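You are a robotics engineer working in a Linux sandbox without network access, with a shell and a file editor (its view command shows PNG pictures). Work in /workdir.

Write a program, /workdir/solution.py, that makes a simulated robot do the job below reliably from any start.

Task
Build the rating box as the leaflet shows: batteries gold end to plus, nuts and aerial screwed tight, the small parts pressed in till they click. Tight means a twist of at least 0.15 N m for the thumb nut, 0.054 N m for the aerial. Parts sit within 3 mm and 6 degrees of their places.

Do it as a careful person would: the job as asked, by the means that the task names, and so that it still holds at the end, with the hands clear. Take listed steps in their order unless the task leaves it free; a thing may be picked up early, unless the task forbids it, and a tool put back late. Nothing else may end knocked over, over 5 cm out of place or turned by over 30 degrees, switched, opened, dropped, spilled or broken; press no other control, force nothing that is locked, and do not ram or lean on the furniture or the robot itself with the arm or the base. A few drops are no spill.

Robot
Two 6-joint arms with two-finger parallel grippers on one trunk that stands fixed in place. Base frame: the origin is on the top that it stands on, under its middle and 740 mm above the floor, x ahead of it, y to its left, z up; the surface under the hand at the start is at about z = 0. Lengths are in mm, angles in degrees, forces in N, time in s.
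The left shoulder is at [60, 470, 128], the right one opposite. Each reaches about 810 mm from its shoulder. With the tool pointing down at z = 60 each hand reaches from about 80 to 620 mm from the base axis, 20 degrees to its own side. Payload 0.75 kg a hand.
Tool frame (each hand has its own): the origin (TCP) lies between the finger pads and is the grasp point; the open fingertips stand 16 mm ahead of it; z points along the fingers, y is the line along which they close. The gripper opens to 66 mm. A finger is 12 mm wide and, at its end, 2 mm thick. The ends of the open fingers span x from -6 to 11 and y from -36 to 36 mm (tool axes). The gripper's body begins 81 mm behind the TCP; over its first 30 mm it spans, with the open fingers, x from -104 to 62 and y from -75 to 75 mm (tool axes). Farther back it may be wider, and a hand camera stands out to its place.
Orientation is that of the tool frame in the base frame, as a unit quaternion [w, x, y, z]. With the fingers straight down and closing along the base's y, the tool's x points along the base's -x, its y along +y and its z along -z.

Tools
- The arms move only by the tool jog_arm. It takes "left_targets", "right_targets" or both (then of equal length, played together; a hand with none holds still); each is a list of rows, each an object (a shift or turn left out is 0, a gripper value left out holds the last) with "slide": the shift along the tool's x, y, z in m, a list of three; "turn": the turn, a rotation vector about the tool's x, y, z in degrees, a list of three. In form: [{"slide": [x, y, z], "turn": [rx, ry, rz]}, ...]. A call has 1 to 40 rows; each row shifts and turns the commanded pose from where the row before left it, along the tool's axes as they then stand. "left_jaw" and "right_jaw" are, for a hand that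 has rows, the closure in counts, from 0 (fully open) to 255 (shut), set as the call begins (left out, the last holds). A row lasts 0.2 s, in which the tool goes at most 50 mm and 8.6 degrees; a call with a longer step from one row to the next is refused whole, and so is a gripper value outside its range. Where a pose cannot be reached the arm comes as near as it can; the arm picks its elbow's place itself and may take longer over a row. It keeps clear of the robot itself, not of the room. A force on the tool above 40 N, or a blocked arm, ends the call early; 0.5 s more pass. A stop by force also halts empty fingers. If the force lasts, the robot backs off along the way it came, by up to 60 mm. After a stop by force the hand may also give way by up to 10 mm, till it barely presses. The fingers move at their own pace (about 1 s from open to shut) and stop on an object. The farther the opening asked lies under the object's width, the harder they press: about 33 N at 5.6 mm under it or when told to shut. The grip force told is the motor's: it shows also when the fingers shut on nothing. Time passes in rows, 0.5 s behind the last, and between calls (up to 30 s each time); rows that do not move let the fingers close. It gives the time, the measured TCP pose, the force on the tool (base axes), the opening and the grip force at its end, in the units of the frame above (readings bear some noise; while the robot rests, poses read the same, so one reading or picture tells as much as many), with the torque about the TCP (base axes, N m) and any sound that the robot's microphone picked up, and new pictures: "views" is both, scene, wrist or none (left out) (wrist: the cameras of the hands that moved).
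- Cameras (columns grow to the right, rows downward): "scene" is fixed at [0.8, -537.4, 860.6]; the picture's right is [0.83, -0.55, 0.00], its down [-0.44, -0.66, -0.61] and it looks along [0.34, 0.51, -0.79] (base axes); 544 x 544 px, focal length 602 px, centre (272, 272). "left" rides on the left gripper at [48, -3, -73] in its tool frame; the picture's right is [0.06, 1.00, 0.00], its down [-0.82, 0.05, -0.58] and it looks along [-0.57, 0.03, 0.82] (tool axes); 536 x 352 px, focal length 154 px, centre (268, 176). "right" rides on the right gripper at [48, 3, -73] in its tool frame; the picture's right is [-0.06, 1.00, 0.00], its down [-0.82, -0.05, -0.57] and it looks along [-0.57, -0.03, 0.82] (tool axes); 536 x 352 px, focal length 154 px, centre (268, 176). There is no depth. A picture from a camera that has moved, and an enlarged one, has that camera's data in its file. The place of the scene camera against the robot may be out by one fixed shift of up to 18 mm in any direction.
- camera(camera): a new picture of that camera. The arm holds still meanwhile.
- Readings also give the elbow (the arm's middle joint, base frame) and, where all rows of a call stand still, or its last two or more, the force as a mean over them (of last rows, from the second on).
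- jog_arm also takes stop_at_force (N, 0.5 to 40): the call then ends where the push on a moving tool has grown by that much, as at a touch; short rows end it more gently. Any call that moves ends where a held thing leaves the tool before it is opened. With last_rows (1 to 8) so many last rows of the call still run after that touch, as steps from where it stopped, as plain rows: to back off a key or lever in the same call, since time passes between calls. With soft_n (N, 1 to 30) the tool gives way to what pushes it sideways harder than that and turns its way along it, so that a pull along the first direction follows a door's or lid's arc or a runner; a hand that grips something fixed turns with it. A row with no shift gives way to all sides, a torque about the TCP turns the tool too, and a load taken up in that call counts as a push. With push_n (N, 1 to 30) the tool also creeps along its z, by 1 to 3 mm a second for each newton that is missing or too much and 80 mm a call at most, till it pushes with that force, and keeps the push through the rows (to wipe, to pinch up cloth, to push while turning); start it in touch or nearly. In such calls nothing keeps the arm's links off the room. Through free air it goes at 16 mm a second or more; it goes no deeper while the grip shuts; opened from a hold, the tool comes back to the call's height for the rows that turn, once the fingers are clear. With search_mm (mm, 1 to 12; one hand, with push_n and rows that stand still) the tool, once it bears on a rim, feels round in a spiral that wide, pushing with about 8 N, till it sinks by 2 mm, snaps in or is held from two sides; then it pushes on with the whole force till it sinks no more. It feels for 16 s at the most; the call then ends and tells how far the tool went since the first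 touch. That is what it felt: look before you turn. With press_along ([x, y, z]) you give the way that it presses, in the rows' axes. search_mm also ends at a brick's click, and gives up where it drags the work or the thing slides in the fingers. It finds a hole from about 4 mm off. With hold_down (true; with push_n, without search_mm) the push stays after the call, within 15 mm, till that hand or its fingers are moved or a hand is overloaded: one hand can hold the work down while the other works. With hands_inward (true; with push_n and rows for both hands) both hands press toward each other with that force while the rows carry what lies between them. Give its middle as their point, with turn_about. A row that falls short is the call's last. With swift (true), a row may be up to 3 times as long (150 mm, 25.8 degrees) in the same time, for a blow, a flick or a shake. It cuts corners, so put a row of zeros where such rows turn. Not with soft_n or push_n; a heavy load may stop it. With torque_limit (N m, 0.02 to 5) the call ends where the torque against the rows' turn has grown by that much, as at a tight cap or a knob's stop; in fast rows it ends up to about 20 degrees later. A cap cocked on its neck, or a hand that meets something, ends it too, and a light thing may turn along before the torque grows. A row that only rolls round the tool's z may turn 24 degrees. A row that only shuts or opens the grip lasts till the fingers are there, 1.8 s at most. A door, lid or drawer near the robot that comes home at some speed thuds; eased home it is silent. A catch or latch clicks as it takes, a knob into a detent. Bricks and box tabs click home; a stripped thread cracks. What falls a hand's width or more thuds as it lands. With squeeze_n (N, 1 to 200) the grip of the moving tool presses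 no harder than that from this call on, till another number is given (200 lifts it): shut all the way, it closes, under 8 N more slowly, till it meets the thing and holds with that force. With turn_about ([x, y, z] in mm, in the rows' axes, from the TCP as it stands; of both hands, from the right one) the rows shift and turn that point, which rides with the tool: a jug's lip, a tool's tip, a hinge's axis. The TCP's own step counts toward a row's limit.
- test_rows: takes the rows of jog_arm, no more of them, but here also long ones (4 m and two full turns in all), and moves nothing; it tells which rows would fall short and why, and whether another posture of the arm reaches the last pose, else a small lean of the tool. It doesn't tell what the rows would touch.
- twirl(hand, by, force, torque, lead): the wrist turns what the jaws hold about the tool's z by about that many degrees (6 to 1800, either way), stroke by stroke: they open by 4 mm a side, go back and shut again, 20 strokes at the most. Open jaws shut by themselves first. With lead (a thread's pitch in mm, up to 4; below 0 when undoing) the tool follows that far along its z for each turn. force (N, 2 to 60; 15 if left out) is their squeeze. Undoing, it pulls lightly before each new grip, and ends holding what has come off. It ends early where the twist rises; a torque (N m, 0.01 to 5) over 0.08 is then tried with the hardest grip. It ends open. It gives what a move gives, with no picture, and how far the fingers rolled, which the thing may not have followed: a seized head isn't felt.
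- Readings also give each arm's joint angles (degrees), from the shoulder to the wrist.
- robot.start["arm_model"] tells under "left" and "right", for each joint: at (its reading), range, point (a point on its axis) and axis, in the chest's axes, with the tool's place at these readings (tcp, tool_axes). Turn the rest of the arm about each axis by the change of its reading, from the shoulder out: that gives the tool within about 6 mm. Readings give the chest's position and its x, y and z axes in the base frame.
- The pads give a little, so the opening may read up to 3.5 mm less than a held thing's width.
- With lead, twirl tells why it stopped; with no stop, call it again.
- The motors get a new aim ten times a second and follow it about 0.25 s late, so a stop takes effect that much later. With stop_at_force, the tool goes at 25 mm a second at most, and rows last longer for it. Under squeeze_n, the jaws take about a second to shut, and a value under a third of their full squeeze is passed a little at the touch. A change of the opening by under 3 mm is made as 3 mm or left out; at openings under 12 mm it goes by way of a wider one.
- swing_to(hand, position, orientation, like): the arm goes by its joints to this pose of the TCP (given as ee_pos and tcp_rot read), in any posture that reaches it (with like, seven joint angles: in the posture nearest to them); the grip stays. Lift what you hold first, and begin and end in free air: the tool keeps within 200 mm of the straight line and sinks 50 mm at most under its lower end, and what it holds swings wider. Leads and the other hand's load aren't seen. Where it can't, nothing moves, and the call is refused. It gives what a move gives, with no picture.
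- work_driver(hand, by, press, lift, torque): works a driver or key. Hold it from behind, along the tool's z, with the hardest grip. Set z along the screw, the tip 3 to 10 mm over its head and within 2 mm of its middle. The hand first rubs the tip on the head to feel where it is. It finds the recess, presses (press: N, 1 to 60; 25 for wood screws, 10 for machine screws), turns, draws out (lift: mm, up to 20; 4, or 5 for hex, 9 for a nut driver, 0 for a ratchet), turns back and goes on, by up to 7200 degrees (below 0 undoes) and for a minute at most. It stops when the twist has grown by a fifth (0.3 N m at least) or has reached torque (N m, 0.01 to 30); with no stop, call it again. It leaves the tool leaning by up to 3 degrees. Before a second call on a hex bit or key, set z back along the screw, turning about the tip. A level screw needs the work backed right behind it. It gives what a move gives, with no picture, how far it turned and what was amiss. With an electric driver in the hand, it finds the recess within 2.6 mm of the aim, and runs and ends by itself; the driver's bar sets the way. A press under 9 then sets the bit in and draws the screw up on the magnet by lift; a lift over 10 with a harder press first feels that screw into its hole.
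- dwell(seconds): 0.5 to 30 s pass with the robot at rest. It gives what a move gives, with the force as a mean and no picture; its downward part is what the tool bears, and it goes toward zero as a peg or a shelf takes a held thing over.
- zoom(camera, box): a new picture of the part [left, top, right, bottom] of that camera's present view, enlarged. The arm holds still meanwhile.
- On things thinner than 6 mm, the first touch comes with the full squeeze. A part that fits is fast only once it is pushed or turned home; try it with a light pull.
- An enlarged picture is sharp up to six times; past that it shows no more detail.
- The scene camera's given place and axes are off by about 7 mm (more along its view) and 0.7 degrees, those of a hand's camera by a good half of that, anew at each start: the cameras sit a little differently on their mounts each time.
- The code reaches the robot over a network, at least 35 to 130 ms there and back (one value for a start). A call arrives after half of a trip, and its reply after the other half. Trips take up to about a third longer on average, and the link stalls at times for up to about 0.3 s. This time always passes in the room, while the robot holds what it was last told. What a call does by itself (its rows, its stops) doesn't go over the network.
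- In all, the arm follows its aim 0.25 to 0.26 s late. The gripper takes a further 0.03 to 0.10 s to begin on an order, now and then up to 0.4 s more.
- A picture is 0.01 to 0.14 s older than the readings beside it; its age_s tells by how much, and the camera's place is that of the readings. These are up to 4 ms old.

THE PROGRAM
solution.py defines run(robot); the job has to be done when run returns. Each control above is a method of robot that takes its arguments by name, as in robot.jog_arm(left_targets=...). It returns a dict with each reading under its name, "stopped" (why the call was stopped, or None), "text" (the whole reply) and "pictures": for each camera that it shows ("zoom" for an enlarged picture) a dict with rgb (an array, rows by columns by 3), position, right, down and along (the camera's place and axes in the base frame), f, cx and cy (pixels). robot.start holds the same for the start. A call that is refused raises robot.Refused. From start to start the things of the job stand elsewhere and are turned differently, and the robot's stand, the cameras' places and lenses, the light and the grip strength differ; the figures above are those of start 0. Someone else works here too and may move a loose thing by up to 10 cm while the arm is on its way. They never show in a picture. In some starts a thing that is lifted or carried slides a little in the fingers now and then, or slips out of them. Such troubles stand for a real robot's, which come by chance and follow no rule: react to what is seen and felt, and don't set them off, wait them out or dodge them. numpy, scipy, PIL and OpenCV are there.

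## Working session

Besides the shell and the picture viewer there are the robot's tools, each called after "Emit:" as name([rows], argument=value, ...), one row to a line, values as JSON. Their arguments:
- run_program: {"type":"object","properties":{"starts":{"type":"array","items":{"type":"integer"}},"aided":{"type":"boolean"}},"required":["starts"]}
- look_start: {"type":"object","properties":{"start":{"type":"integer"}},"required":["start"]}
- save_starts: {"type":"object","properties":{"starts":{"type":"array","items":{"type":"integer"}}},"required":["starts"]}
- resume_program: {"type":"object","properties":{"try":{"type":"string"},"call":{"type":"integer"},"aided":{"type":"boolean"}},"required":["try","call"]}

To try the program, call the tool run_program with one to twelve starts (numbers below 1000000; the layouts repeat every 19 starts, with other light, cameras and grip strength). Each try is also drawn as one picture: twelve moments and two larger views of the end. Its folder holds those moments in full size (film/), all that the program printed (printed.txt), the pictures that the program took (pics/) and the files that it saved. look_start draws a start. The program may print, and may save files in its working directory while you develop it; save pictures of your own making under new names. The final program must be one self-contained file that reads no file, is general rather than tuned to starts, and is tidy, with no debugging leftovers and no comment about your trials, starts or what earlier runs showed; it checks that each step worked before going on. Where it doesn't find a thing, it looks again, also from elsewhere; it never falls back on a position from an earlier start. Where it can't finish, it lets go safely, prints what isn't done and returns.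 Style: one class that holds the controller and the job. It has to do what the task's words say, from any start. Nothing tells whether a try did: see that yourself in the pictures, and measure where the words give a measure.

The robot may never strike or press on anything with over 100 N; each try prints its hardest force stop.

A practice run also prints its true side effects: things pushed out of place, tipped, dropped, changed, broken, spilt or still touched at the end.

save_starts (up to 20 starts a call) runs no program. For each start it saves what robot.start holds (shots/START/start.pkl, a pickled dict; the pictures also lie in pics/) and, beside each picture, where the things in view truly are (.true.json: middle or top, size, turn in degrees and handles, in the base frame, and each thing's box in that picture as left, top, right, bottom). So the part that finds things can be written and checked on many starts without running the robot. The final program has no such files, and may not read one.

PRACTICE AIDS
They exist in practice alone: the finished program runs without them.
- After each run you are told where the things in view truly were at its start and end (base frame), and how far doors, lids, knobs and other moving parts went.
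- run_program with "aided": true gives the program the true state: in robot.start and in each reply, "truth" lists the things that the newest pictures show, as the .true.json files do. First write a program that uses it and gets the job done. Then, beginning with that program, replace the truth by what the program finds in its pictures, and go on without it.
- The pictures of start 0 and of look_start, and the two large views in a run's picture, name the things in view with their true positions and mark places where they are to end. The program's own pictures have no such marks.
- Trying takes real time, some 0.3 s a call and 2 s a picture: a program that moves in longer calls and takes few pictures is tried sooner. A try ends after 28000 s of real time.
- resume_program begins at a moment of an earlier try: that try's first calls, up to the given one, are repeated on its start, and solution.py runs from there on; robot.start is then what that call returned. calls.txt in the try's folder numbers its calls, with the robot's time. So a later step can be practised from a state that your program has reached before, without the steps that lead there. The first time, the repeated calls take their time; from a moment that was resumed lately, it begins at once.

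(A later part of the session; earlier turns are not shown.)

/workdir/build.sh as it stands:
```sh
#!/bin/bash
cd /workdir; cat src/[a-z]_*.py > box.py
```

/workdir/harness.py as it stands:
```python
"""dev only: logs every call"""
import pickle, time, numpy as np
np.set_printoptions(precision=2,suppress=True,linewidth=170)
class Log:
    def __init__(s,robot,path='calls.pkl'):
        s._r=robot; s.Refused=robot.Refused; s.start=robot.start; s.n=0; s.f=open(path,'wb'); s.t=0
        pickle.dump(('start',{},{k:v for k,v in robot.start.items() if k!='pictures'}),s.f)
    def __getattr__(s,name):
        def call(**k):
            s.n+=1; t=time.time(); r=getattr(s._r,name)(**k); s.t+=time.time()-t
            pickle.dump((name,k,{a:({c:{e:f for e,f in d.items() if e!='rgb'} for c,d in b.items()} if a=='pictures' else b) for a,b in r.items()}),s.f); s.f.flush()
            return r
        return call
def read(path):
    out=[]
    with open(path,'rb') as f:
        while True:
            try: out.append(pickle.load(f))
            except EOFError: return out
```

```bash
cd /workdir && cat src/i_job.py src/g_plan.py && cat dev/devbox.py
```

```text
    # ------------------------------------------------------------ the job

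    def advance(self, thing, base, seat):
        """Makes the next move that brings a thing nearer to its seat."""
        for each in (self.root(base), thing):
            if each.pose is None:
                self.find(each)
        move = self.plan(thing, self.where(base) @ seat)
        hand = move.hand
        target = inverse(self.where(base)) @ move.goal if move.final else None
        if not self.holder(thing):
            self.rehearsal = None
            if move.final and thing.kind in ("board", "hood"):
                self.rehearse(thing, move)
            self.pick(thing, move)
        if move.goal is None:
            self.hand_over(hand, thing)
        elif not move.final:
            self.set_down(hand, thing, move.goal)
        elif not self.insert(hand, thing, base, target):
            self.set_down(hand, thing, self.plan(thing, move.goal, regrip=True).goal)
        elif thing.kind in TWISTS:
            self.screw(hand, thing, base, target)
        else:
            self.secure(hand, thing, base, target)

    def back_off(self):
        """Lifts the hands clear of whatever they may be touching."""
        for hand in SIDE:
            self.anchor(hand)
            if self.where(hand)[2, 3] < 130:
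                self.send(hand, self.aims_along(hand, self.line_to(hand, shifted(self.where(hand), z=40))), pace=15)
                self.anchor(hand)

    def install(self, kind, base, seat):
        """Does one step of the leaflet, starting over from the present state after each setback."""
        spare = [thing for thing in self.things if thing.kind == kind and not thing.fitted]
        goal = (self.where(base) @ seat)[:3, 3]
        thing = min(spare, key=lambda each: math.inf if each.pose is None else norm(self.where(each)[:3, 3] - goal))
        for _ in range(14):
            try:
                self.advance(thing, base, seat)
            except (RuntimeError, self.robot.Refused) as setback:
                print(f"{kind}: {setback}")
                self.back_off()
            if thing.fitted:
                return
        raise RuntimeError(f"the {kind} could not be fitted")

    def run(self):
        for hand in SIDE:
            self.calibrate(hand)
        self.survey()
        for kind, base, seat in STEPS:
            self.install(kind, getattr(self, base), seat)
        for hand in SIDE:
            self.park(hand)


def run(robot):
    RatingBox(robot).run()

    # ------------------------------------------------------------ choosing how to carry a thing

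    def strain(self, hand, tool, room, body):
        """How awkward a tool pose and the way down to it are; infinite if they cannot be had."""
        if abs(tool[2, 1]) > 0.15 or tool[2, 2] > -0.5:
            return math.inf
        postures = [joints_at(hand, shifted(tool, *-self.arms[hand].errors[18:] + (0, 0, lift))) for lift in (0, STANDOFF + 10)]
        if any(q is None for q in postures):
            return math.inf
        slack = np.minimum(postures - JOINT_LOW * (1, 1, 1, 1, 0, 1), JOINT_HIGH - postures).min(0) - (5, 3, 4, 10, 18, 12)
        gap = clearance(room, carry(tool, body[0]), body[1])
        if slack.min() < 0 or gap < 0:
            return math.inf
        lean = math.degrees(math.acos(min(-tool[2, 2], 1)))
        tight = np.square(ramp(slack, np.array([20, 10, 30, 40, 25, 40]), 0)) @ (1, 1, 5, 1, 1, 1)
        return (lean / 25) ** 2 + tight + 12 / (2 + gap) + 0.001 * abs(postures[0][5]) + 0.004 * abs(postures[0][3])

    def takes(self, thing, placed, room):
        """The best way to take a thing that lies in this pose, for each hand and grip."""
        grips = list(grips_of(thing.kind, placed))
        body = self.body(width_of(thing.kind, inverse(grips[0][1]) @ grips[0][2]) + JAW_SLACK)
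        palm = body[0][body[0][:, 2] < -50]
        best = {}
        for name, spun, tool in grips:
            grip = inverse(spun) @ tool
            for hand in SIDE:
                cost = self.strain(hand, tool, room, body)
                if cost < best.get((hand, name), (math.inf,))[0] and distance_to(thing.shape, carry(grip, palm)).min() > 8:
                    best[hand, name] = (cost, hand, spun, grip)
        return sorted(best.values(), key=lambda take: take[0])

    def best_move(self, thing, takes, target, room, final):
        """The easiest way from one of these takes to a target pose."""
        best = SimpleNamespace(cost=math.inf)
        for cost, hand, spun, grip in takes:
            if cost > best.cost or (final and thing.kind in TWISTS and grip[2, 2] > -0.995):
                continue
            body = self.body(width_of(thing.kind, grip) + JAW_SLACK / 2)
            for goal in variants(thing.kind, target):
                total = cost + self.strain(hand, goal @ grip, room, body)
                if total < best.cost:
                    best = SimpleNamespace(cost=total, hand=hand, start=spun, grip=grip, goal=goal, final=final)
        return best

    def stopovers(self, thing, seat, room):
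        """Poses on free table at which a thing might be put down on its way, the likeliest first."""
        here = self.where(thing)
        if thing.kind == "hood":
            rests = [pose(rz=heading(here) + turn) for turn in range(0, 360, 45)]
        elif thing.kind == "battery":
            rests = [pose(rz=yaw) @ resting(thing.kind, pose(ry=90)) for yaw in range(0, 360, 30)]
        elif thing.kind in ROUND and here[2, 2] < -0.8:
            rests = [resting(thing.kind, pose(rx=180))]
        else:
            rests = [pose()] if thing.kind in ROUND else [pose(rz=yaw) for yaw in range(0, 360, 45)]
        spots = np.mgrid[90:531:20, -400:401:20, 0:1].reshape(3, -1).T
        hands = [min(SHOULDER.values(), key=lambda shoulder: norm(shoulder - each[:3, 3])) for each in (here, seat)]
        reach = np.array([np.linalg.norm((spots - shoulder)[:, :2], axis=1) for shoulder in hands])
        effort = (np.abs(reach - 380) ** 3).sum(0) + 1000 * np.linalg.norm(spots - here[:3, 3], axis=1)
        margin = 8 if thing.kind == "hood" else 24
        low, high = bounds(thing.shape)
        footprint = np.mgrid[tuple(slice(one - margin, two + margin, 9j if two - one < 99 else 50j) for one, two in zip(low, high))]
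        taken = self.clutter | (room[2] > 0)
        found = []
        for rest in rests:
            free = ~taken[cells_of(spots[:, None] + carry(rest, footprint.reshape(3, -1).T))].any(1)
            chosen = []
            for index in np.flatnonzero(free)[np.argsort(effort[free])]:
                if len(chosen) < 12 and all(norm(spots[index] - spots[other]) > 35 for other in chosen):
                    chosen.append(index)
            found += [(rank, pose(*spots[index]) @ rest) for rank, index in enumerate(chosen)]
        return [placed for _, placed in sorted(found, key=lambda each: each[0])][:60]

    def onward(self, thing, takes, seat, room):
        """The easiest way from one of these takes to the seat. A move with no goal passes the thing to the other hand."""
        best = self.best_move(thing, takes, seat, room, True)
        for cost, hand, spun, grip in takes:
            if grip[2, 2] > 0.8 and cost + STOPOVER_COST < best.cost:
                passed = [(cost + STOPOVER_COST, OTHER[hand], spun, upright_grip(thing.kind))]
                total = self.best_move(thing, passed, seat, room, True).cost
                if total < best.cost:
                    best = SimpleNamespace(cost=total, hand=hand, start=spun, grip=grip, goal=None, final=False)
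        return best

    def plan(self, thing, seat, regrip=False):
        """The next move that brings a thing nearer to its seat: straight there, or to a place for a better grip."""
        room, here = self.room(but=(thing,)), self.where(thing)
        takes = [(0.0, thing.parent, here, inverse(thing.pose))] if self.holder(thing) else self.takes(thing, here, room)
        best = SimpleNamespace(cost=math.inf) if regrip else self.onward(thing, takes, seat, room)
        score = best.cost
        for stop in self.stopovers(thing, seat, room) if score > STOPOVER_COST + 4 else ():
            first = self.best_move(thing, takes, stop, room, False)
            if first.cost + STOPOVER_COST < score:
                rest = min(self.onward(thing, self.takes(thing, stop, room), seat, room).cost, 100)
                if first.cost + STOPOVER_COST + rest < score:
                    best, score = first, first.cost + STOPOVER_COST + rest
        if math.isinf(score):
            raise RuntimeError(f"no hand can bring the {thing.kind} to its place")
        return best

    def meeting(self, giver, grips):
        """A pose for a thing in mid-air at which both hands can hold it with these grips."""
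        def slack(placed):
            postures = [joints_at(hand, placed @ grip) for hand, grip in grips.items()]
            if any(q is None for q in postures):
                return -math.inf
            return (np.minimum(postures - JOINT_LOW * (1, 1, 1, 1, 0, 1), JOINT_HIGH - postures) * (1, 1, 1, 0.5, 1, 0.5)).min()

        return max((pose(x, 0, 230, rx=90 * SIDE[giver]) @ pose(rz=roll) for x in (250, 270, 290) for roll in range(0, 360, 15)), key=slack)
"""dev only: logging subclass, checkpoints"""
import sys; sys.path[:0]=['/workdir']
import pickle, os, time, traceback
from box import *
from harness import Log
from PIL import Image, ImageDraw
def overlay(b,pic,things=None,text=''):
    im=(255*(pic.rgb.clip(0,255)/255)**.75).astype(np.uint8)
    im[cv2.morphologyEx(pic.free.astype(np.uint8),cv2.MORPH_GRADIENT,np.ones((2,2)))>0]=(0,200,255)
    eye=pic.camera[:3,3]
    for t in things or b.known():
        W=b.where(t); L=outline(t.shape,carry(inverse(W),eye),max(.3,3*norm(W[:3,3]-eye)/pic.focus)); P=carry(W,L[:,:3])
        if not len(P) or not in_view(pic,P).any(): continue
        r,c,i=pixel_at(pic.free,project(pic,P[~b.blocked(pic,P,t)])); im[r[i],c[i]]=(255,0,255)
    im=Image.fromarray(im); ImageDraw.Draw(im).text((3,3),text,fill=(255,255,0)); return im
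KIND={'rating box chassis':'chassis','circuit board':'board','rating box hood':'hood','radio module':'radio','thumb nut':'nut','volume knob':'knob','lamp lens':'lens'}
kind_of=lambda n:KIND.get(n,n.split()[0])
class Dev(RatingBox):
    npic=0; keep=True; truth=()
    def __getstate__(s): return {k:v for k,v in s.__dict__.items() if k not in('robot','pic')}
    def log(s,*a):
        with open('log.txt','a') as f: print(s.robot.n,*a,file=f)
    def save(s,name):
        s.calls=s.robot.n; pickle.dump(s,open(name+'.pkl','wb')); s.log('SAVED',name)
    def take_in(s,reply):
        s.reply=reply
        if reply['stopped'] or reply.get('heard') or 'strokes' in reply: s.log('REPLY',reply['stopped'],reply.get('heard'),reply.get('fingers rolled',''))
        r=super().take_in(reply)
        return r
    def shoot(s,hand,box=None):
        reply = s.robot.zoom(camera=hand, box=box) if box else s.robot.camera(camera=hand)
        s.truth=reply.get('truth',()); s.npic+=1
        s.pic=s.develop(hand, next(iter(reply["pictures"].values()))); s.pic.n=s.npic; s.pic.notes=''
        s.draw(s.pic); return s.pic
    def draw(s,pic): os.makedirs('ov',exist_ok=True); overlay(s,pic,text=f'{pic.n} {pic.hand} {pic.notes}').save(f'ov/{pic.n:03d}.jpg',quality=88)
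    def match(s,*a): s.lastmatch=r=super().match(*a); return r
    def track(s,pic,thing,*a,**k):
        before=s.against_camera(pic,thing)[0]; before=inverse(pic.camera)@before; s.lastshare=None
        r=super().track(pic,thing,*a,**k)
        if r is not None:
            after=s.against_camera(pic,thing)[0]; d=twist_of(inverse(pose(*after[:3,3]))@after@inverse(pic.camera@before)@pose(*after[:3,3]))
            s.log(f' pic{pic.n} {thing.kind} {r} score {s.lastmatch.score:.2f} share {s.lastmatch.share:.2f} moved',d.round(1))
            pic.notes+=f' {thing.kind}:{int(r)}'; s.draw(pic)
            if s.keep and norm((after-pic.camera)[:3,3])<260:
                os.makedirs('tr',exist_ok=True); pickle.dump((SimpleNamespace(rgb=pic.rgb.astype(np.float16),free=pic.free,focus=pic.focus,centre=pic.centre,camera=pic.camera.copy()),after,thing.parent if isinstance(thing.parent,str) else None),open(f'tr/{pic.n:03d}_{thing.kind}.pkl','wb'))
        return r
    def settle(s,hand,tool,*a,**k):
        n=s.robot.n; r=super().settle(hand,tool,*a,**k); W=s.where(hand)
        s.log(' settle',s.robot.n-n,(W-tool)[:3,3].round(1),turn_of(W@inverse(tool)).round(1)); return r
    cur=None
    def off(s):
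        if not s.cur or len(s.cur)!=3: return ''
        th,base,seat=s.cur
        if th.pose is None or s.root(base).pose is None: return 'lost'
        G=s.where(base)@seat; W=s.where(th); C=s.where(s.chassis)[:3,:3]
        return f'off {(C.T@(W-G)[:3,3]).round(1)} lean {s.offset(th,base,seat)[1]:.1f}'
    def plan(s,thing,*a,**k):
        t=time.time(); m=super().plan(thing,*a,**k); G=m.goal
        s.log(f'PLAN {thing.kind} {m.hand} cost {m.cost:.1f} final {m.final} from',m.start[:3,3].round(),'to',None if G is None else G[:3,3].round(),f'pitch {math.degrees(math.acos(min(1,-(m.start@m.grip)[2,2]))):.0f} {time.time()-t:.0f}s'); s.move=m; return m
    def clasp(s,hand,thing):
        super().clasp(hand,thing); s.log(f'CLASP {thing.kind} open {s.arms[hand].opening} pad',carry(thing.pose,(0,0,HOLDS[thing.kind][0])).round(1))
    def insert(s,hand,thing,base,seat):
        s.cur=thing,base,seat; r=super().insert(hand,thing,base,seat); return r
    def hover(s,hand,thing,base,seat,within,*a):
        super().hover(hand,thing,base,seat,within,*a)
        if within<1: s.log('HOVER',s.off(),'pad',carry(thing.pose,(0,0,HOLDS[thing.kind][0])).round(1),'q',s.arms[hand].q.round())
    def gauge(s,*a):
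        m=super().gauge(*a); s.log('GAUGE',(s.where(s.chassis)[:3,:3].T@m).round(1),'pic',s.npic); return m
    def spot(s,pic,th,rests,allowed,tries=1):
        r=super().spot(pic,th,rests,allowed,tries)
        if tries>1: s.log('EXAMINE pic',pic.n,[(round(float(a),2),round(math.degrees(math.acos(np.clip(p[2,2],-1,1))))) for a,p in r[:6]])
        return r
    def press(s,hand,force,rows=8,**k):
        r=super().press(hand,force,rows,**k)
        s.log(f'PUSH {force} {"search" if "search_mm" in k else ""}',s.off(),'F',s.arms[hand].force,'open',s.arms[hand].opening,'click' if s.clicked else '',*re.findall(r'since the first touch.*',r['text'])); return r
    def inspect(s,hand,thing,base,seat):
        r=super().inspect(hand,thing,base,seat); s.log('INSPECT',s.off(),'pic',s.npic); return r
    def back_off(s):
        s.log('SETBACK',traceback.format_exc().strip().split('\n')[-1],[f.name for f in traceback.extract_tb(sys.exc_info()[2]) if 'box.py' in f.filename and 'devbox' not in f.filename][2:]); s.setbacks=getattr(s,'setbacks',0)+1
        if s.setbacks>s.patience: raise SystemError('too many setbacks')
        super().back_off()
    patience=6; stop=99
    def install(s,kind,base,seat):
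        i=sum(t.fitted for t in s.things)
        if i>=s.stop: raise SystemError('stop')
        s.log(f'STEP {i} {kind}'); super().install(kind,base,seat); s.log('TRUE',tell(s,kind)); s.save(f'done{i}')
    def survey(s):
        super().survey(); s.log('SURVEY missing',[t.kind for t in s.things if t.pose is None]); s.save('surveyed')
def resume(robot,path):
    b=pickle.load(open('/workdir/runs/'+path+'.pkl','rb')); b.robot=Log(robot); b.robot.n=b.calls; b.setbacks=0
    vars(b).setdefault('rehearsal',None); b.clicked=False
    for t in b.things:
        t.shape=SHAPES[t.kind]; vars(t).setdefault('clicked',False); vars(t).setdefault('last_place',np.array([300.,0,0]))
    return b
def tell(b,*kinds):
    """true pose of things relative to the true chassis"""
    T=b.robot.camera(camera='scene').get('truth',[])+list(b.truth)
    T=list({(t['name'],round(t['centre'][0]/9),round(t['centre'][1]/9)):t for t in T[::-1]}.values())
    ch=[t for t in T if 'chassis' in t['name']]
    if not ch: return ''
    C=pose(*ch[-1]['centre'][:2],0,rz=ch[-1]['yaw']); s=f"chassis {ch[-1]['centre'][:2]} {ch[-1]['yaw']}"
    for t in T:
        if kind_of(t['name']) in kinds and abs(carry(inverse(C),t['centre'])[1])<40: s+=f" | {kind_of(t['name'])} {carry(inverse(C),t['centre']).round()} yaw {wrap(t['yaw']-heading(C)):.0f} tilt {t['tilt']}"
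    return s
def go(robot,path=None,**k):
    b=resume(robot,path) if path else Dev(Log(robot)); vars(b).update(k)
    try:
        if path:
            for kind,base,seat in STEPS[sum(t.fitted for t in b.things):]: b.install(kind,getattr(b,base),seat)
            for h in SIDE: b.park(h)
        else: b.run()
    except SystemError: pass
    except Exception: b.log("CRASH",traceback.format_exc()[-700:])
    b.log('END',sum(t.fitted for t in b.things),'fitted, setbacks',getattr(b,'setbacks',0),'pics',b.npic); b.log('FINAL',tell(b,*KINDS[1:]))
```

```bash
cd /workdir && ./build.sh && cat src/d_class.py src/e_motion.py
```

```text
# ---------------------------------------------------------------- the controller and the job

JOINT_ERROR = (0.4, 0.4, 0.4, 2.5, 2.5, 2.5)
JOINT_PLAY = np.array([0.08, 0.12, 0.12, 0.6, 0.6, 0.4])
JOINT_GIVE = (0.0, 0.08, 0.12, 1.2, 1.2, 0.0)
BASE_ERROR = (4.0, 4.0, 2.5)
MOUNT_ERROR = (3.5, 3.0, 4.5, 0.3, 0.3, 0.3)
STANDOFF = 42.0  # above a grip, where the hand stops to look
JAW_SLACK = 12.0
STOPOVER_COST = 4.0
FINGER_BOX = [134, 100, 402, 276]
OVERVIEW_BOX = [148, 0, 388, 158]
VIEWS = (  # x, y to the hand's own side, yaw, pitch; the second round looks behind the tall things
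    ((250, 120, 0, 0), (310, 120, 0, -25), (310, 370, 0, -25), (250, 370, 0, 0), (190, 300, 0, 10), (160, 120, 0, 10)),
    ((400, 330, -90, -10), (420, 200, -90, -25), (420, 400, -45, -20), (280, 250, -90, -10), (180, 230, -90, -10), (230, 330, 90, 0)))


class RatingBox:
    """Keeps one joint estimate of the arms' errors and the things' poses, and does the job with it."""

    def __init__(self, robot):
        self.robot = robot
        self.covariance = np.zeros((0, 0))
        self.arms = {hand: self.new_arm(hand) for hand in SIDE}
        self.things = [self.new_thing(kind) for kind in KINDS]
        self.chassis, self.hood, self.board = self.things[:3]
        self.fixtures = [(SHAPES["mast"], pose())] + [(SHAPES["arm base"], pose(*at[:2])) for at in SHOULDER.values()]
        self.clutter = np.ones(GRID_SIZE, bool)
        self.rehearsal = None
        self.clicked = False

    def new_slot(self, deviations):
        first = len(self.covariance)
        self.covariance = block_diag(self.covariance, np.diag(np.square(deviations)))
        return slice(first, len(self.covariance))

    def new_thing(self, kind):
        return SimpleNamespace(kind=kind, shape=SHAPES[kind], parent=None, pose=None, slot=self.new_slot(np.zeros(6)),
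                               last_place=np.array([300.0, 0.0, 0.0]), fitted=False)

    def new_arm(self, hand):
        start = self.robot.start
        q = read_joints(hand, start)
        mount = inverse(tool_at(hand, q)) @ camera_pose(start["pictures"][hand])
        return SimpleNamespace(
            q=q, aim=q - SAG * weight_torques(hand, q), lead=np.zeros(6), opening=start[hand + "_opening"],
            force=np.zeros(3), load=None, errors=np.zeros(21), given_mount=mount, seen_at=q,
            focus=start["pictures"][hand]["f"], size=np.array(start["pictures"][hand]["rgb"].shape[1::-1]),
            slot=self.new_slot(np.concatenate([JOINT_ERROR, JOINT_PLAY, JOINT_GIVE, BASE_ERROR])),
            camera=SimpleNamespace(parent=hand, pose=mount, slot=self.new_slot(MOUNT_ERROR)))

    # ------------------------------------------------------------ the estimate

    def bend(self, hand, q):
        """How far the joints truly are from these readings."""
        errors = self.arms[hand].errors
        return errors[:6] + errors[6:12] + errors[12:18] * weight_torques(hand, q)

    def locate(self, frame):
        """The true pose of a hand, camera or thing, and how it moves with each estimated error."""
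        effects = np.zeros((6, len(self.covariance)))
        if frame is None:
            return np.eye(4), effects
        if isinstance(frame, str):
            arm = self.arms[frame]
            q = arm.q + self.bend(frame, arm.q)
            joints = joint_effects(frame, q)
            effects[:, arm.slot] = np.hstack([joints, joints, joints * weight_torques(frame, arm.q), np.eye(6, 3)])
            return shifted(tool_at(frame, q), *arm.errors[18:]), effects
        parent, effects = self.locate(frame.parent)
        placed = parent @ frame.pose
        effects = levered(effects, placed[:3, 3] - parent[:3, 3])
        effects[:, frame.slot] += np.kron(np.eye(2), parent[:3, :3])
        return placed, effects

    def where(self, frame):
        return self.locate(frame)[0]

    def holder(self, thing):
        return thing.parent if isinstance(thing.parent, str) else None

    def root(self, thing):
        """The thing at the bottom of the assembly that this one belongs to."""
        return thing if thing.parent is None or self.holder(thing) else self.root(thing.parent)

    def known(self):
        return [thing for thing in self.things if self.root(thing).pose is not None]

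    def put(self, thing, parent, placed, deviations):
        """Starts a new estimate of a thing's pose in its parent's frame."""
        thing.parent, thing.pose = parent, placed
        self.covariance[thing.slot] = 0
        self.covariance[:, thing.slot] = 0
        self.loosen(thing, deviations)

    def loosen(self, thing, deviations):
        self.covariance[thing.slot, thing.slot] += np.diag(np.square(deviations))

    def rattle(self, hand, kept):
        """Forgets all but this share of where the joints lie within their play."""
        arm = self.arms[hand]
        play = slice(arm.slot.start + 6, arm.slot.start + 12)
        arm.errors[6:12] *= kept
        self.covariance[play] *= kept
        self.covariance[:, play] *= kept
        self.covariance[play, play] += np.diag((1 - kept ** 2) * JOINT_PLAY ** 2)

    def snapshot(self):
        frames = self.known() + [arm.camera for arm in self.arms.values()]
        return self.covariance.copy(), [(frame, frame.pose) for frame in frames], [arm.errors.copy() for arm in self.arms.values()]

    def restore(self, snapshot):
        self.covariance, frames, errors = snapshot
        for frame, placed in frames:
            frame.pose = placed
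        for arm, each in zip(self.arms.values(), errors):
            arm.errors = each

    def against_camera(self, picture, frame):
        """A frame's pose, and its movement relative to the picture's camera for each estimated error."""
        picture.camera, camera_effects = self.locate(self.arms[picture.hand].camera)
        placed, effects = self.locate(frame)
        return placed, effects - levered(camera_effects, placed[:3, 3] - picture.camera[:3, 3])

    def absorb(self, effects, fit, floor, final=True):
        """Takes an edge fit into the estimate; floor is the covariance that no fit gets below."""
        damping = np.linalg.inv(np.eye(6) + fit.certainty @ floor)
        certainty, evidence = damping @ fit.certainty, damping @ fit.evidence
        shared = self.covariance @ effects.T
        gain = shared @ np.linalg.inv(np.eye(6) + certainty @ effects @ shared)
        change = gain @ evidence
        for arm in self.arms.values():
            arm.errors += change[arm.slot]
        for frame in self.known() + [arm.camera for arm in self.arms.values()]:
            frame.pose = displaced(frame.pose, change[frame.slot])
        if final:
            covariance = self.covariance - gain @ certainty @ shared.T
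            self.covariance = (covariance + covariance.T) / 2

    # ------------------------------------------------------------ seeing

    def develop(self, hand, shot):
        """Turns a hand camera's shot into a picture to measure in."""
        arm = self.arms[hand]
        self.rattle(hand, math.exp(-norm(arm.q - arm.seen_at) / 150 - 0.002))
        arm.seen_at = arm.q
        rgb = cv2.GaussianBlur(shot["rgb"].astype(np.float32), (0, 0), 0.8)
        picture = SimpleNamespace(hand=hand, rgb=rgb, focus=shot["f"], centre=np.array([shot["cx"], shot["cy"]]) - 0.5,
                                  q=arm.q, camera=arm.camera.pose, free=np.ones(rgb.shape[:2], bool))
        for side in (-1, 1):
            blot(picture.free, picture, finger_slices(arm.opening, side, (16, -44)), 1 + picture.focus / 150)
            blot(picture.free, picture, finger_root(arm.opening, side), 4)
        picture.camera = self.where(arm.camera)
        picture.colours = colour_maps(rgb, picture.free)
        return picture

    def measure_mount(self, pictures):
        """Finds where a camera sits on its hand, from pictures of the fingers at different openings."""
        camera = self.arms[pictures[0][0].hand].camera
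        shifts = np.mgrid[-14:14.1:1.4, -11.2:11.3:1.4, -16.8:16.9:1.4].reshape(3, -1).T
        contrast = 0
        for picture, opening in pictures:
            picture.camera, picture.free[:] = camera.pose, True
            lines = finger_edges(opening)[::2]
            normals = edge_offsets(picture, lines[:, :3], lines[:, 3:6], 1)[0]
            normals *= np.sign(((project(picture, lines[:, :3]) - project(picture, finger_core(lines, opening))) * normals)
                               .sum(1, keepdims=True))
            pixels = project(picture, lines[:, :3] - shifts[:, None])
            light = np.log(picture.rgb.mean(2) + 10)
            outside, inside = (light[pixel_at(light, pixels + 4 * way * normals)[:2]] for way in (1, -1))
            contrast = contrast + np.clip(outside - inside, -0.5, 0.5).mean(1)
        self.put(camera, camera.parent, shifted(camera.pose, *shifts[contrast.argmax()]), MOUNT_ERROR)
        for reach, (picture, opening) in [(5, pictures[0]), (5, pictures[1])] * 2 + [(2, each) for each in pictures]:
            tool, effects = self.against_camera(picture, picture.hand)
            fit = fit_edges(picture, placed_edges(tool, finger_edges(opening)), tool[:3, 3],
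                            effects @ self.covariance @ effects.T, np.zeros(6), np.linspace(reach, 1.8, 4))
            self.absorb(effects, fit, np.diag(np.square([0.08, 0.08, 0.08, 0.15, 0.15, 0.15])), final=reach == 2)
        return fit.share > 0.6

    def blocked(self, picture, points, but):
        """Which of these points lie behind a thing other than the one named."""
        eye = picture.camera[:3, 3]
        covered = np.zeros(len(points), bool)
        pixels = project(picture, points)
        for thing in self.known():
            if thing is not but:
                placed = self.where(thing)
                box = project(picture, carry(placed, corners(*bounds(thing.shape))))
                if (box.max(0) > pixels.min(0)).all() and (box.min(0) < pixels.max(0)).all():
                    covered |= hidden(thing.shape, carry(inverse(placed), points), carry(inverse(placed), eye))
        return covered

    def surround(self, picture, kind):
        own = picture.colours[COLOURS.index(OWN_COLOUR[kind])]
        return np.maximum(picture.colours[-1], 0.7) * (1 - own)

    def edges_of(self, picture, thing, placed, change):
        """The edges of a thing that the picture would show after this displacement, at its pose before it."""
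        moved = displaced(placed, change)
        eye = picture.camera[:3, 3]
        edges = outline(thing.shape, carry(inverse(moved), eye), min(4.0 * norm(placed[:3, 3] - eye) / picture.focus, 3.0))
        edges = edges[in_view(picture, carry(moved, edges[:, :3]))]
        if len(edges):
            edges = edges[~self.blocked(picture, carry(moved, edges[:, :3]), thing)]
        return placed_edges(placed, edges)

    def match(self, picture, thing, placed, spread, tries, least):
        """Looks for a thing near a pose, by its colours and then its edges.

        Gives None if less than this share of it is in view, and else the best fit, with a score for its colours.
        """
        pattern = pattern_in(picture, thing.shape, placed)
        if pattern is None:
            return None
        clear = ~self.blocked(picture, pattern.points, thing)
        if pattern.weights[clear & in_view(picture, pattern.points)].sum() < least:
            return None
        pattern = SimpleNamespace(points=pattern.points[clear], colours=pattern.colours[clear],
                                  weights=pattern.weights[clear] / pattern.weights[clear].sum())
        origin, surround, chance = placed[:3, 3], self.surround(picture, thing.kind), np.random.default_rng(0)
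        reach = np.clip(2.0 * picture.focus / norm(origin - picture.camera[:3, 3]), 3, 10)
        scale = root_of(spread)
        best = SimpleNamespace(merit=-1.0, score=0.0, share=0.0)
        for attempt in range(tries):
            if attempt % 4 == 0:
                start, score = best_change(picture, pattern, origin, spread, surround, chance)
                edges = self.edges_of(picture, thing, placed, start)
            else:
                start = (attempt > 1) * (best.change + scale @ chance.normal(0, 0.4, 6))
            if score < 0.56 or len(edges) < 12:
                return best
            fit = fit_edges(picture, edges, origin, spread, start, np.linspace(reach * (1 - attempt % 2 / 2) + 0.5, 1.8, 5))
            points = carry(displaced(placed, fit.change) @ inverse(placed), pattern.points)
            fit.seen = pattern.weights @ in_view(picture, points)
            fit.score = 0.5 + (likeness(picture, pattern, points, surround) - 0.5) / max(fit.seen, 0.3)
            fit.merit = fit.score + fit.share - 0.004 * norm(np.linalg.pinv(scale, 1e-4) @ fit.change) ** 2
            best = max(best, fit, key=lambda each: each.merit)
        edges = self.edges_of(picture, thing, placed, best.change)
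        if len(edges) >= 12:
            vars(best).update(vars(fit_edges(picture, edges, origin, spread, best.change, (2.5, 1.8, 1.8))))
        return best

    def track(self, picture, thing, least=0.3):
        """Measures a thing that should be in the picture. Gives True, False, or None if too little of it shows."""
        before = self.snapshot()
        for last in (False, True):
            placed, effects = self.against_camera(picture, thing)
            fit = self.match(picture, thing, placed, effects @ self.covariance @ effects.T, 16, least)
            if fit is None or fit.score < 0.6 or fit.share < 0.42:
                self.restore(before)
                return fit and False
            sight = placed[:3, 3] - picture.camera[:3, 3]
            floor = np.diag(np.square([0.12] * 3 + [math.degrees(0.35 / fit.extent) + 0.03] * 3))
            floor[:3, :3] += np.outer(sight, sight) * (0.5 * norm(sight) / picture.focus / fit.extent + 0.006) ** 2
            final = last or (norm(fit.change[:3]) < 5 and norm(fit.change[3:]) < 2)
            self.absorb(effects, fit, floor, final)
            if final:
                picture.camera = self.where(self.arms[picture.hand].camera)
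                return True

    def open_table(self, picture, but=None):
        """The pixels that neither the robot nor a known thing covers."""
        allowed = picture.free.copy()
        for shape, placed in self.fixtures + [(thing.shape, self.where(thing)) for thing in self.known() if thing is not but]:
            for solid in shape[:2]:
                top = min(solid.high[2], max(picture.camera[2, 3] - 120, 60))
                blot(allowed, picture, carry(placed, rim_points(solid, top)), 0)
        return allowed

    def spot(self, picture, thing, rests, allowed, tries=1):
        """Where on the table the picture may show this thing: (score, pose), the best first."""
        found = []
        for rest in rests:
            for guess, deviations in table_guesses(picture, thing.kind, rest, allowed, self.surround(picture, thing.kind)):
                self.put(thing, None, guess, (300, 300, 0, 0, 0, 0))
                effects = self.against_camera(picture, thing)[1]
                spread = effects @ self.covariance @ effects.T
                sideways = np.eye(6)[[0, 1, 5]]
                spread -= spread @ sideways.T @ np.linalg.solve(sideways @ spread @ sideways.T + 1e-3 * np.eye(3), sideways @ spread)
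                spread += np.diag(np.square(deviations))
                fit = self.match(picture, thing, guess, spread, tries, 0.35)
                if fit is not None and fit.score > 0.6:
                    flat = displaced(guess, fit.change * (1, 1, 0, 0, 0, 1))
                    edges = 0.3 if tries == 1 else 0.6
                    found.append((((1 - edges) * fit.score + edges * fit.share) * (0.9 + 0.1 * fit.seen), flat))
                thing.pose = None
        return sorted(found, key=lambda each: -each[0])

    # ------------------------------------------------------------ moving

    def take_in(self, reply):
        for hand, arm in self.arms.items():
            arm.q, arm.opening = read_joints(hand, reply), reply[hand + "_opening"]
            arm.force = np.array(reply[hand + "_wrist_force"])
        self.clicked |= "snap" in str(reply.get("heard"))
        for arm in self.arms.values():
            thing = arm.load
            if thing is not None and arm.opening < 3:
                self.lose(thing)
                raise RuntimeError(f"the {thing.kind} slipped out of the fingers")
        return reply

    def joints_for(self, hand, tool, near=None):
        """The readings at which the tool truly has this pose."""
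        q = joints_at(hand, shifted(tool, *-self.arms[hand].errors[18:]), near)
        if q is None:
            raise RuntimeError("a pose is out of reach")
        return q - self.bend(hand, q)

    def anchor(self, hand, trust=1.0):
        """Reckons from the readings what the arm is being told, when it touches nothing."""
        arm = self.arms[hand]
        arm.aim = arm.aim + trust * (arm.q - SAG * weight_torques(hand, arm.q) + FRICTION * arm.lead - arm.aim)

    def aims_along(self, hand, path):
        """What to tell the joints so that, despite weight and friction, they pass these readings."""
        arm = self.arms[hand]
        aims = []
        for before, q in zip([arm.q] + path, path):
            arm.lead = np.clip(arm.lead + (q - before) / 0.25, -1, 1)
            aims.append(q - SAG * weight_torques(hand, q) + FRICTION * arm.lead)
        return aims

    def send(self, hand, aims, pace=45.0, rest=1, opening=None, **options):
        """Commands an arm through these aims, at so many mm a row."""
        arm = self.arms[hand]
        rows = []
        for aim in aims:
            rows += rows_between(hand, arm.aim, aim, pace)
            arm.aim = aim
        rows += [{}] * rest
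        if opening is not None:
            options[hand + "_jaw"] = int(np.clip(255 * (1 - opening / FULL_OPENING), 0, 255))
        for first in range(0, len(rows), 40):
            reply = self.take_in(self.robot.jog_arm(**{hand + "_targets": rows[first:first + 40]}, **options))
            if reply["stopped"]:
                break
        return reply

    def drift(self, hand, aims, trust=1.0, **options):
        """Commands an arm through these aims in free air."""
        reply = self.send(hand, aims, **options)
        self.anchor(hand, trust)
        if reply["stopped"]:
            raise RuntimeError(f"the {hand} arm was stopped: {reply['stopped']}")

    def glide(self, hand, path, **options):
        """Moves through free air along these readings."""
        self.drift(hand, self.aims_along(hand, path), **options)

    def line_to(self, hand, tool):
        """Readings along a straight way to a pose."""
        start = self.where(hand)
        change = np.concatenate([tool[:3, 3] - start[:3, 3], turn_of(tool[:3, :3] @ start[:3, :3].T)])
        count = 1 + int(norm(change[:3]) / 25 + norm(change[3:]) / 8)
        return [self.joints_for(hand, displaced(start, change * (step + 1) / count), self.arms[hand].q) for step in range(count)]

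    def rise(self, hand, by, **options):
        self.glide(hand, self.line_to(hand, shifted(self.where(hand), z=by)), **options)

    def set_jaws(self, hand, opening, **options):
        return self.send(hand, [], opening=opening, **options)

    def settle(self, hand, tool, within=0.9, reach=10.0, **options):
        """Comes down onto a pose from above, again and again till it is there. A turn counts as it does at this reach."""
        arm = self.arms[hand]
        for attempt in range(14):
            goal, above = (self.joints_for(hand, shifted(tool, z=lift), arm.q) for lift in (0, 10))
            arm.lead = np.clip((goal - above) / 0.25, -1, 1)
            top, end = (q - SAG * weight_torques(hand, q) for q in (above, goal))
            shake = [top - FRICTION * (arm.lead - swing * (1 - np.abs(arm.lead))) for swing in (2.2, 2.2, -1.6, -1.6, 1.05, 1.05)]
            self.drift(hand, shake + [end + FRICTION * arm.lead], trust=0.7 if attempt else 1.0, pace=8, **options)
            now = self.where(hand)
            miss = np.append((now - tool)[:3, 3] * (1, 1, 0.3), math.radians(turn_of(now @ inverse(tool))[2]) * reach)
            if norm(miss) < within * (1 + attempt / 12):
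                return

    def relax(self, hand):
        """Aims the arm at where it stands, so that it stays there when friction stops holding it."""
        arm = self.arms[hand]
        arm.lead = np.zeros(6)
        self.send(hand, [arm.q - SAG * weight_torques(hand, arm.q)])

    def room(self, but=()):
        """Height maps of all that stands on the table, widened by each of GAPS."""
        standing = [thing for thing in self.known() if not self.holder(thing) and all(thing is not each for each in but)]
        heights = height_map(self.fixtures + [(thing.shape, self.where(thing)) for thing in standing])
        return [widened(heights, gap) for gap in GAPS]

    def body(self, opening, load=None, grip=None):
        """Points on a hand and what it holds, in the tool's frame, and the headroom that each needs."""
        points = gripper_points(opening)
        margins = 0.1 * (FINGERTIP - points[:, 2])
        if load is not None:
            low, high = bounds(load.shape)
            held = np.mgrid[tuple(slice(one, two, (2 + int((two - one) / 12)) * 1j) for one, two in zip(low, high))]
            points = np.vstack([points, carry(grip, held.reshape(3, -1).T)])
        return points, np.concatenate([margins, np.zeros(len(points) - len(margins))])

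    def travel(self, hand, tool, **options):
        """Goes to a pose in free air, over whatever stands in between."""
        arm = self.arms[hand]
        goal = self.joints_for(hand, tool)
        room = self.room()
        points, margins = self.body(arm.opening, arm.load, arm.load and arm.load.pose)

        def gap(one, two, headroom):
            steps = np.linspace(one, two, 3 + int(np.abs(two - one).max() / 1.5))
            clouds = np.array([carry(shifted(tool_at(hand, q + self.bend(hand, q)), *arm.errors[18:]), points) for q in steps])
            return clearance(room, clouds, margins + headroom).min()

        ways = []
        for back, fold in ((0, 0), (4, 0), (8, 0), (14, 3), (20, 8), (28, 20), (36, 36)):
            ends = [np.clip(q + (0, -back, fold, 0, back - fold, 0), JOINT_LOW, JOINT_HIGH) for q in (arm.q, goal)]
            merit = min(gap(*ends, 22), 14 + 5 * min(gap(arm.q, ends[0], 0), gap(ends[1], goal, 0), 2))
            ways.append((merit - 0.05 * back, ends + [goal] if back else [goal]))
            if merit == GAPS[-1]:
                break
        self.glide(hand, max(ways, key=lambda way: way[0])[1], **options)

    def park(self, hand):
        side = SIDE[hand]
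        goal = pointing_down(230, side * 430, 250)
        if norm((self.where(hand) - goal)[:3, 3]) > 40:
            self.travel(hand, goal)
```

Emit:
run_program(starts=[2,0,1,3], aided=true)

```text
start 2: the program ran to its end; ended at 2093 s after 789 calls; force stops 0; side effects: none; picture: runs/042_start2/film.png
truly, at the start (base frame, mm): rating box chassis middle [296.0, 46.0, 33.0], turned 90.0 degrees; circuit board middle [232.0, 347.0, 22.0], turned -108.0 degrees; rating box hood middle [393.0, 8.0, 28.0], turned 89.0 degrees; battery middle [373.0, 258.0, 15.0], turned -94.0 degrees; battery middle [423.0, 255.0, 15.0], turned -94.0 degrees; radio module middle [356.0, 328.0, 8.0], turned 180.0 degrees; buzzer middle [468.0, 161.0, 8.0], turned 106.0 degrees; thumb nut middle [134.0, -181.0, 9.0], turned -107.0 degrees; thumb nut middle [282.0, -194.0, 9.0], turned -138.0 degrees; red push button middle [337.0, -233.0, 12.0], turned 146.0 degrees; orange push button middle [92.0, -297.0, 12.0], turned 159.0 degrees; yellow push button middle [410.0, -228.0, 12.0], turned 18.0 degrees; green push button middle [196.0, 2.0, 12.0], turned -51.0 degrees; blue push button middle [503.0, -268.0, 12.0], turned 147.0 degrees; volume knob middle [312.0, -350.0, 9.0], turned 124.0 degrees; lamp lens middle [226.0, -312.0, 10.0], turned 95.0 degrees
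truly, at the end (base frame, mm): rating box chassis middle [295.0, 44.0, 33.0], turned 91.0 degrees; circuit board middle [294.0, 104.0, 24.0], turned 91.0 degrees; rating box hood middle [295.0, 44.0, 37.0], turned 91.0 degrees; battery middle [297.0, -64.0, 21.0], turned 91.0 degrees; battery middle [296.0, 0.0, 21.0], turned 91.0 degrees; radio module middle [295.0, 80.0, 31.0], turned 90.0 degrees; buzzer middle [294.0, 132.0, 31.0], turned -144.0 degrees; thumb nut middle [293.0, 196.0, 62.0], turned 137.0 degrees; thumb nut middle [298.0, -108.0, 62.0], turned -132.0 degrees; red push button middle [292.0, -30.0, 54.0], turned 177.0 degrees; orange push button middle [292.0, 5.0, 54.0], turned 7.0 degrees; yellow push button middle [291.0, 40.0, 54.0], turned 64.0 degrees; green push button middle [291.0, 75.0, 55.0], turned -74.0 degrees; blue push button middle [290.0, 126.0, 66.0], turned -179.0 degrees; volume knob middle [312.0, -350.0, 9.0], turned 124.0 degrees; lamp lens middle [226.0, -312.0, 10.0], turned 95.0 degrees
blue: the right arm was stopped: stopped in row 4 (right hand): the held thing left the tool; the commanded pose is now the measured one
blue: the blue is not where it was
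blue: the blue is nowhere to be seen
blue: the blue is nowhere to be seen
blue: the blue is nowhere to be seen
blue: the blue is nowhere to be seen
blue: the blue is nowhere to be seen

start 0: the program ran to its end; ended at 1832 s after 609 calls; force stops 0; side effects: rating lamp is still touched; picture: runs/042_start0/film.png
truly, at the start (base frame, mm): rating box chassis middle [363.0, 20.0, 33.0], turned -83.0 degrees; circuit board middle [309.0, 278.0, 22.0], turned -78.0 degrees; rating box hood middle [491.0, 26.0, 28.0], turned -88.0 degrees; battery middle [385.0, 309.0, 15.0], turned -77.0 degrees; battery middle [434.0, 320.0, 15.0], turned -77.0 degrees; radio module middle [129.0, 310.0, 8.0], turned -27.0 degrees; buzzer middle [198.0, 73.0, 8.0], turned -68.0 degrees; thumb nut middle [132.0, 98.0, 9.0], turned 162.0 degrees; thumb nut middle [186.0, 240.0, 9.0], turned -13.0 degrees; red push button middle [260.0, -108.0, 12.0], turned -95.0 degrees; orange push button middle [515.0, -377.0, 12.0], turned 170.0 degrees; yellow push button middle [415.0, -296.0, 12.0], turned 139.0 degrees; green push button middle [222.0, -285.0, 12.0], turned 146.0 degrees; blue push button middle [436.0, -383.0, 12.0], turned 160.0 degrees; volume knob middle [228.0, -176.0, 9.0], turned -62.0 degrees; lamp lens middle [249.0, 43.0, 10.0], turned -14.0 degrees
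truly, at the end (base frame, mm): rating box chassis middle [362.0, 14.0, 33.0], turned -83.0 degrees; circuit board middle [370.0, -45.0, 24.0], turned -83.0 degrees; rating box hood middle [361.0, 14.0, 37.0], turned -83.0 degrees; battery middle [348.0, 121.0, 21.0], turned -83.0 degrees; thumb nut middle [381.0, -137.0, 62.0], turned -138.0 degrees; red push button middle [356.0, 87.0, 54.0], turned -94.0 degrees; orange push button middle [360.0, 53.0, 54.0], turned -155.0 degrees; yellow push button middle [365.0, 18.0, 54.0], turned -173.0 degrees; green push button middle [369.0, -17.0, 54.0], turned 94.0 degrees; blue push button middle [374.0, -51.0, 54.0], turned -137.0 degrees; volume knob middle [351.0, 126.0, 62.0], turned -114.0 degrees; lamp lens middle [285.0, 1.0, 222.0], turned -3.0 degrees; aerial middle [143.0, -105.0, 42.0], turned -147.0 degrees; module holder middle [255.0, 150.0, 6.0], turned -90.0 degrees; aerial holder middle [128.0, -82.0, 6.0], turned -57.0 degrees; board rest middle [309.0, 278.0, 9.0], turned -78.0 degrees
lens: the right camera does not show the lens
lens: the right camera does not show the lens
lens: the fingers missed the lens
lens: the right camera does not show the lens
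lens: the right camera does not show the lens
lens: the right camera does not show the lens
lens: the right camera does not show the lens

start 1: the program ran to its end; ended at 2039 s after 688 calls; force stops 0; side effects: rating knob is still touched; picture: runs/042_start1/film.png
truly, at the start (base frame, mm): rating box chassis middle [321.0, -67.0, 33.0], turned -92.0 degrees; circuit board middle [206.0, 241.0, 22.0], turned -110.0 degrees; rating box hood middle [423.0, -17.0, 28.0], turned -92.0 degrees; battery middle [361.0, 235.0, 15.0], turned -116.0 degrees; battery middle [406.0, 213.0, 15.0], turned -116.0 degrees; radio module middle [489.0, 126.0, 8.0], turned -164.0 degrees; buzzer middle [241.0, 7.0, 8.0], turned 63.0 degrees; thumb nut middle [87.0, -34.0, 9.0], turned -54.0 degrees; thumb nut middle [178.0, 0.0, 9.0], turned -150.0 degrees; red push button middle [247.0, -376.0, 12.0], turned 155.0 degrees; orange push button middle [189.0, -159.0, 12.0], turned 32.0 degrees; yellow push button middle [204.0, -102.0, 12.0], turned 133.0 degrees; green push button middle [348.0, -508.0, 12.0], turned 175.0 degrees; blue push button middle [468.0, -226.0, 12.0], turned -8.0 degrees; volume knob middle [418.0, -228.0, 9.0], turned -152.0 degrees; lamp lens middle [276.0, -475.0, 10.0], turned 166.0 degrees
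truly, at the end (base frame, mm): rating box chassis middle [325.0, -62.0, 33.0], turned -95.0 degrees; rating box hood middle [326.0, -63.0, 37.0], turned -95.0 degrees; battery middle [329.0, -19.0, 22.0], turned -96.0 degrees; battery middle [335.0, 45.0, 21.0], turned -95.0 degrees; radio module middle [322.0, -97.0, 31.0], turned 85.0 degrees; thumb nut middle [312.0, -214.0, 62.0], turned -30.0 degrees; thumb nut middle [339.0, 89.0, 62.0], turned -160.0 degrees; red push button middle [336.0, 11.0, 54.0], turned 119.0 degrees; orange push button middle [333.0, -24.0, 54.0], turned 17.0 degrees; yellow push button middle [330.0, -59.0, 54.0], turned 126.0 degrees; green push button middle [327.0, -94.0, 54.0], turned -114.0 degrees; blue push button middle [324.0, -129.0, 54.0], turned -87.0 degrees; volume knob middle [290.0, 5.0, 226.0], turned -1.0 degrees; lamp lens middle [276.0, -475.0, 10.0], turned 166.0 degrees; aerial middle [210.0, -319.0, 42.0], turned 171.0 degrees; module holder middle [205.0, 100.0, 6.0], turned -90.0 degrees
knob: the knob is not where it was
knob: the left camera does not show the knob
knob: the left camera does not show the knob
knob: the left camera does not show the knob
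knob: the left camera does not show the knob
knob: the left camera does not show the knob
knob: the left camera does not show the knob

start 3: the program ran to its end; ended at 1094 s after 511 calls; force stops 0; side effects: none; picture: runs/042_start3/film.png
truly, at the start (base frame, mm): rating box chassis middle [315.0, 88.0, 33.0], turned -88.0 degrees; circuit board middle [178.0, 341.0, 22.0], turned -75.0 degrees; rating box hood middle [408.0, -7.0, 28.0], turned -92.0 degrees; battery middle [430.0, 322.0, 15.0], turned -77.0 degrees; battery middle [479.0, 334.0, 15.0], turned -77.0 degrees; radio module middle [266.0, 311.0, 8.0], turned 0.0 degrees; buzzer middle [258.0, -146.0, 8.0], turned -137.0 degrees; thumb nut middle [310.0, -130.0, 9.0], turned 48.0 degrees; thumb nut middle [160.0, 122.0, 9.0], turned 67.0 degrees; red push button middle [140.0, -239.0, 12.0], turned -126.0 degrees; orange push button middle [473.0, -240.0, 12.0], turned 63.0 degrees; yellow push button middle [385.0, -293.0, 12.0], turned 105.0 degrees; green push button middle [220.0, 68.0, 12.0], turned -22.0 degrees; blue push button middle [135.0, -46.0, 12.0], turned 28.0 degrees; volume knob middle [133.0, -169.0, 9.0], turned -47.0 degrees; lamp lens middle [149.0, 61.0, 10.0], turned 150.0 degrees
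truly, at the end (base frame, mm): rating box chassis middle [309.0, 94.0, 33.0], turned -87.0 degrees; circuit board middle [312.0, 34.0, 24.0], turned -87.0 degrees; rating box hood middle [408.0, -7.0, 28.0], turned -92.0 degrees; battery middle [304.0, 202.0, 21.0], turned -87.0 degrees; battery middle [307.0, 138.0, 21.0], turned -88.0 degrees; radio module middle [323.0, 59.0, 33.0], turned 94.0 degrees; buzzer middle [258.0, -146.0, 8.0], turned -137.0 degrees; thumb nut middle [310.0, -130.0, 9.0], turned 48.0 degrees; thumb nut middle [160.0, 122.0, 9.0], turned 67.0 degrees; red push button middle [140.0, -239.0, 12.0], turned -126.0 degrees; orange push button middle [473.0, -240.0, 12.0], turned 63.0 degrees; yellow push button middle [385.0, -293.0, 12.0], turned 105.0 degrees; green push button middle [220.0, 68.0, 12.0], turned -22.0 degrees; blue push button middle [135.0, -46.0, 12.0], turned 28.0 degrees; volume knob middle [133.0, -169.0, 9.0], turned -47.0 degrees; lamp lens middle [149.0, 61.0, 10.0], turned 150.0 degrees
battery: the battery does not sit right
radio: the radio did not stay in its place
radio: the radio is nowhere to be seen
radio: the radio is nowhere to be seen
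radio: the radio is nowhere to be seen
radio: the radio is nowhere to be seen
radio: the radio is nowhere to be seen
```

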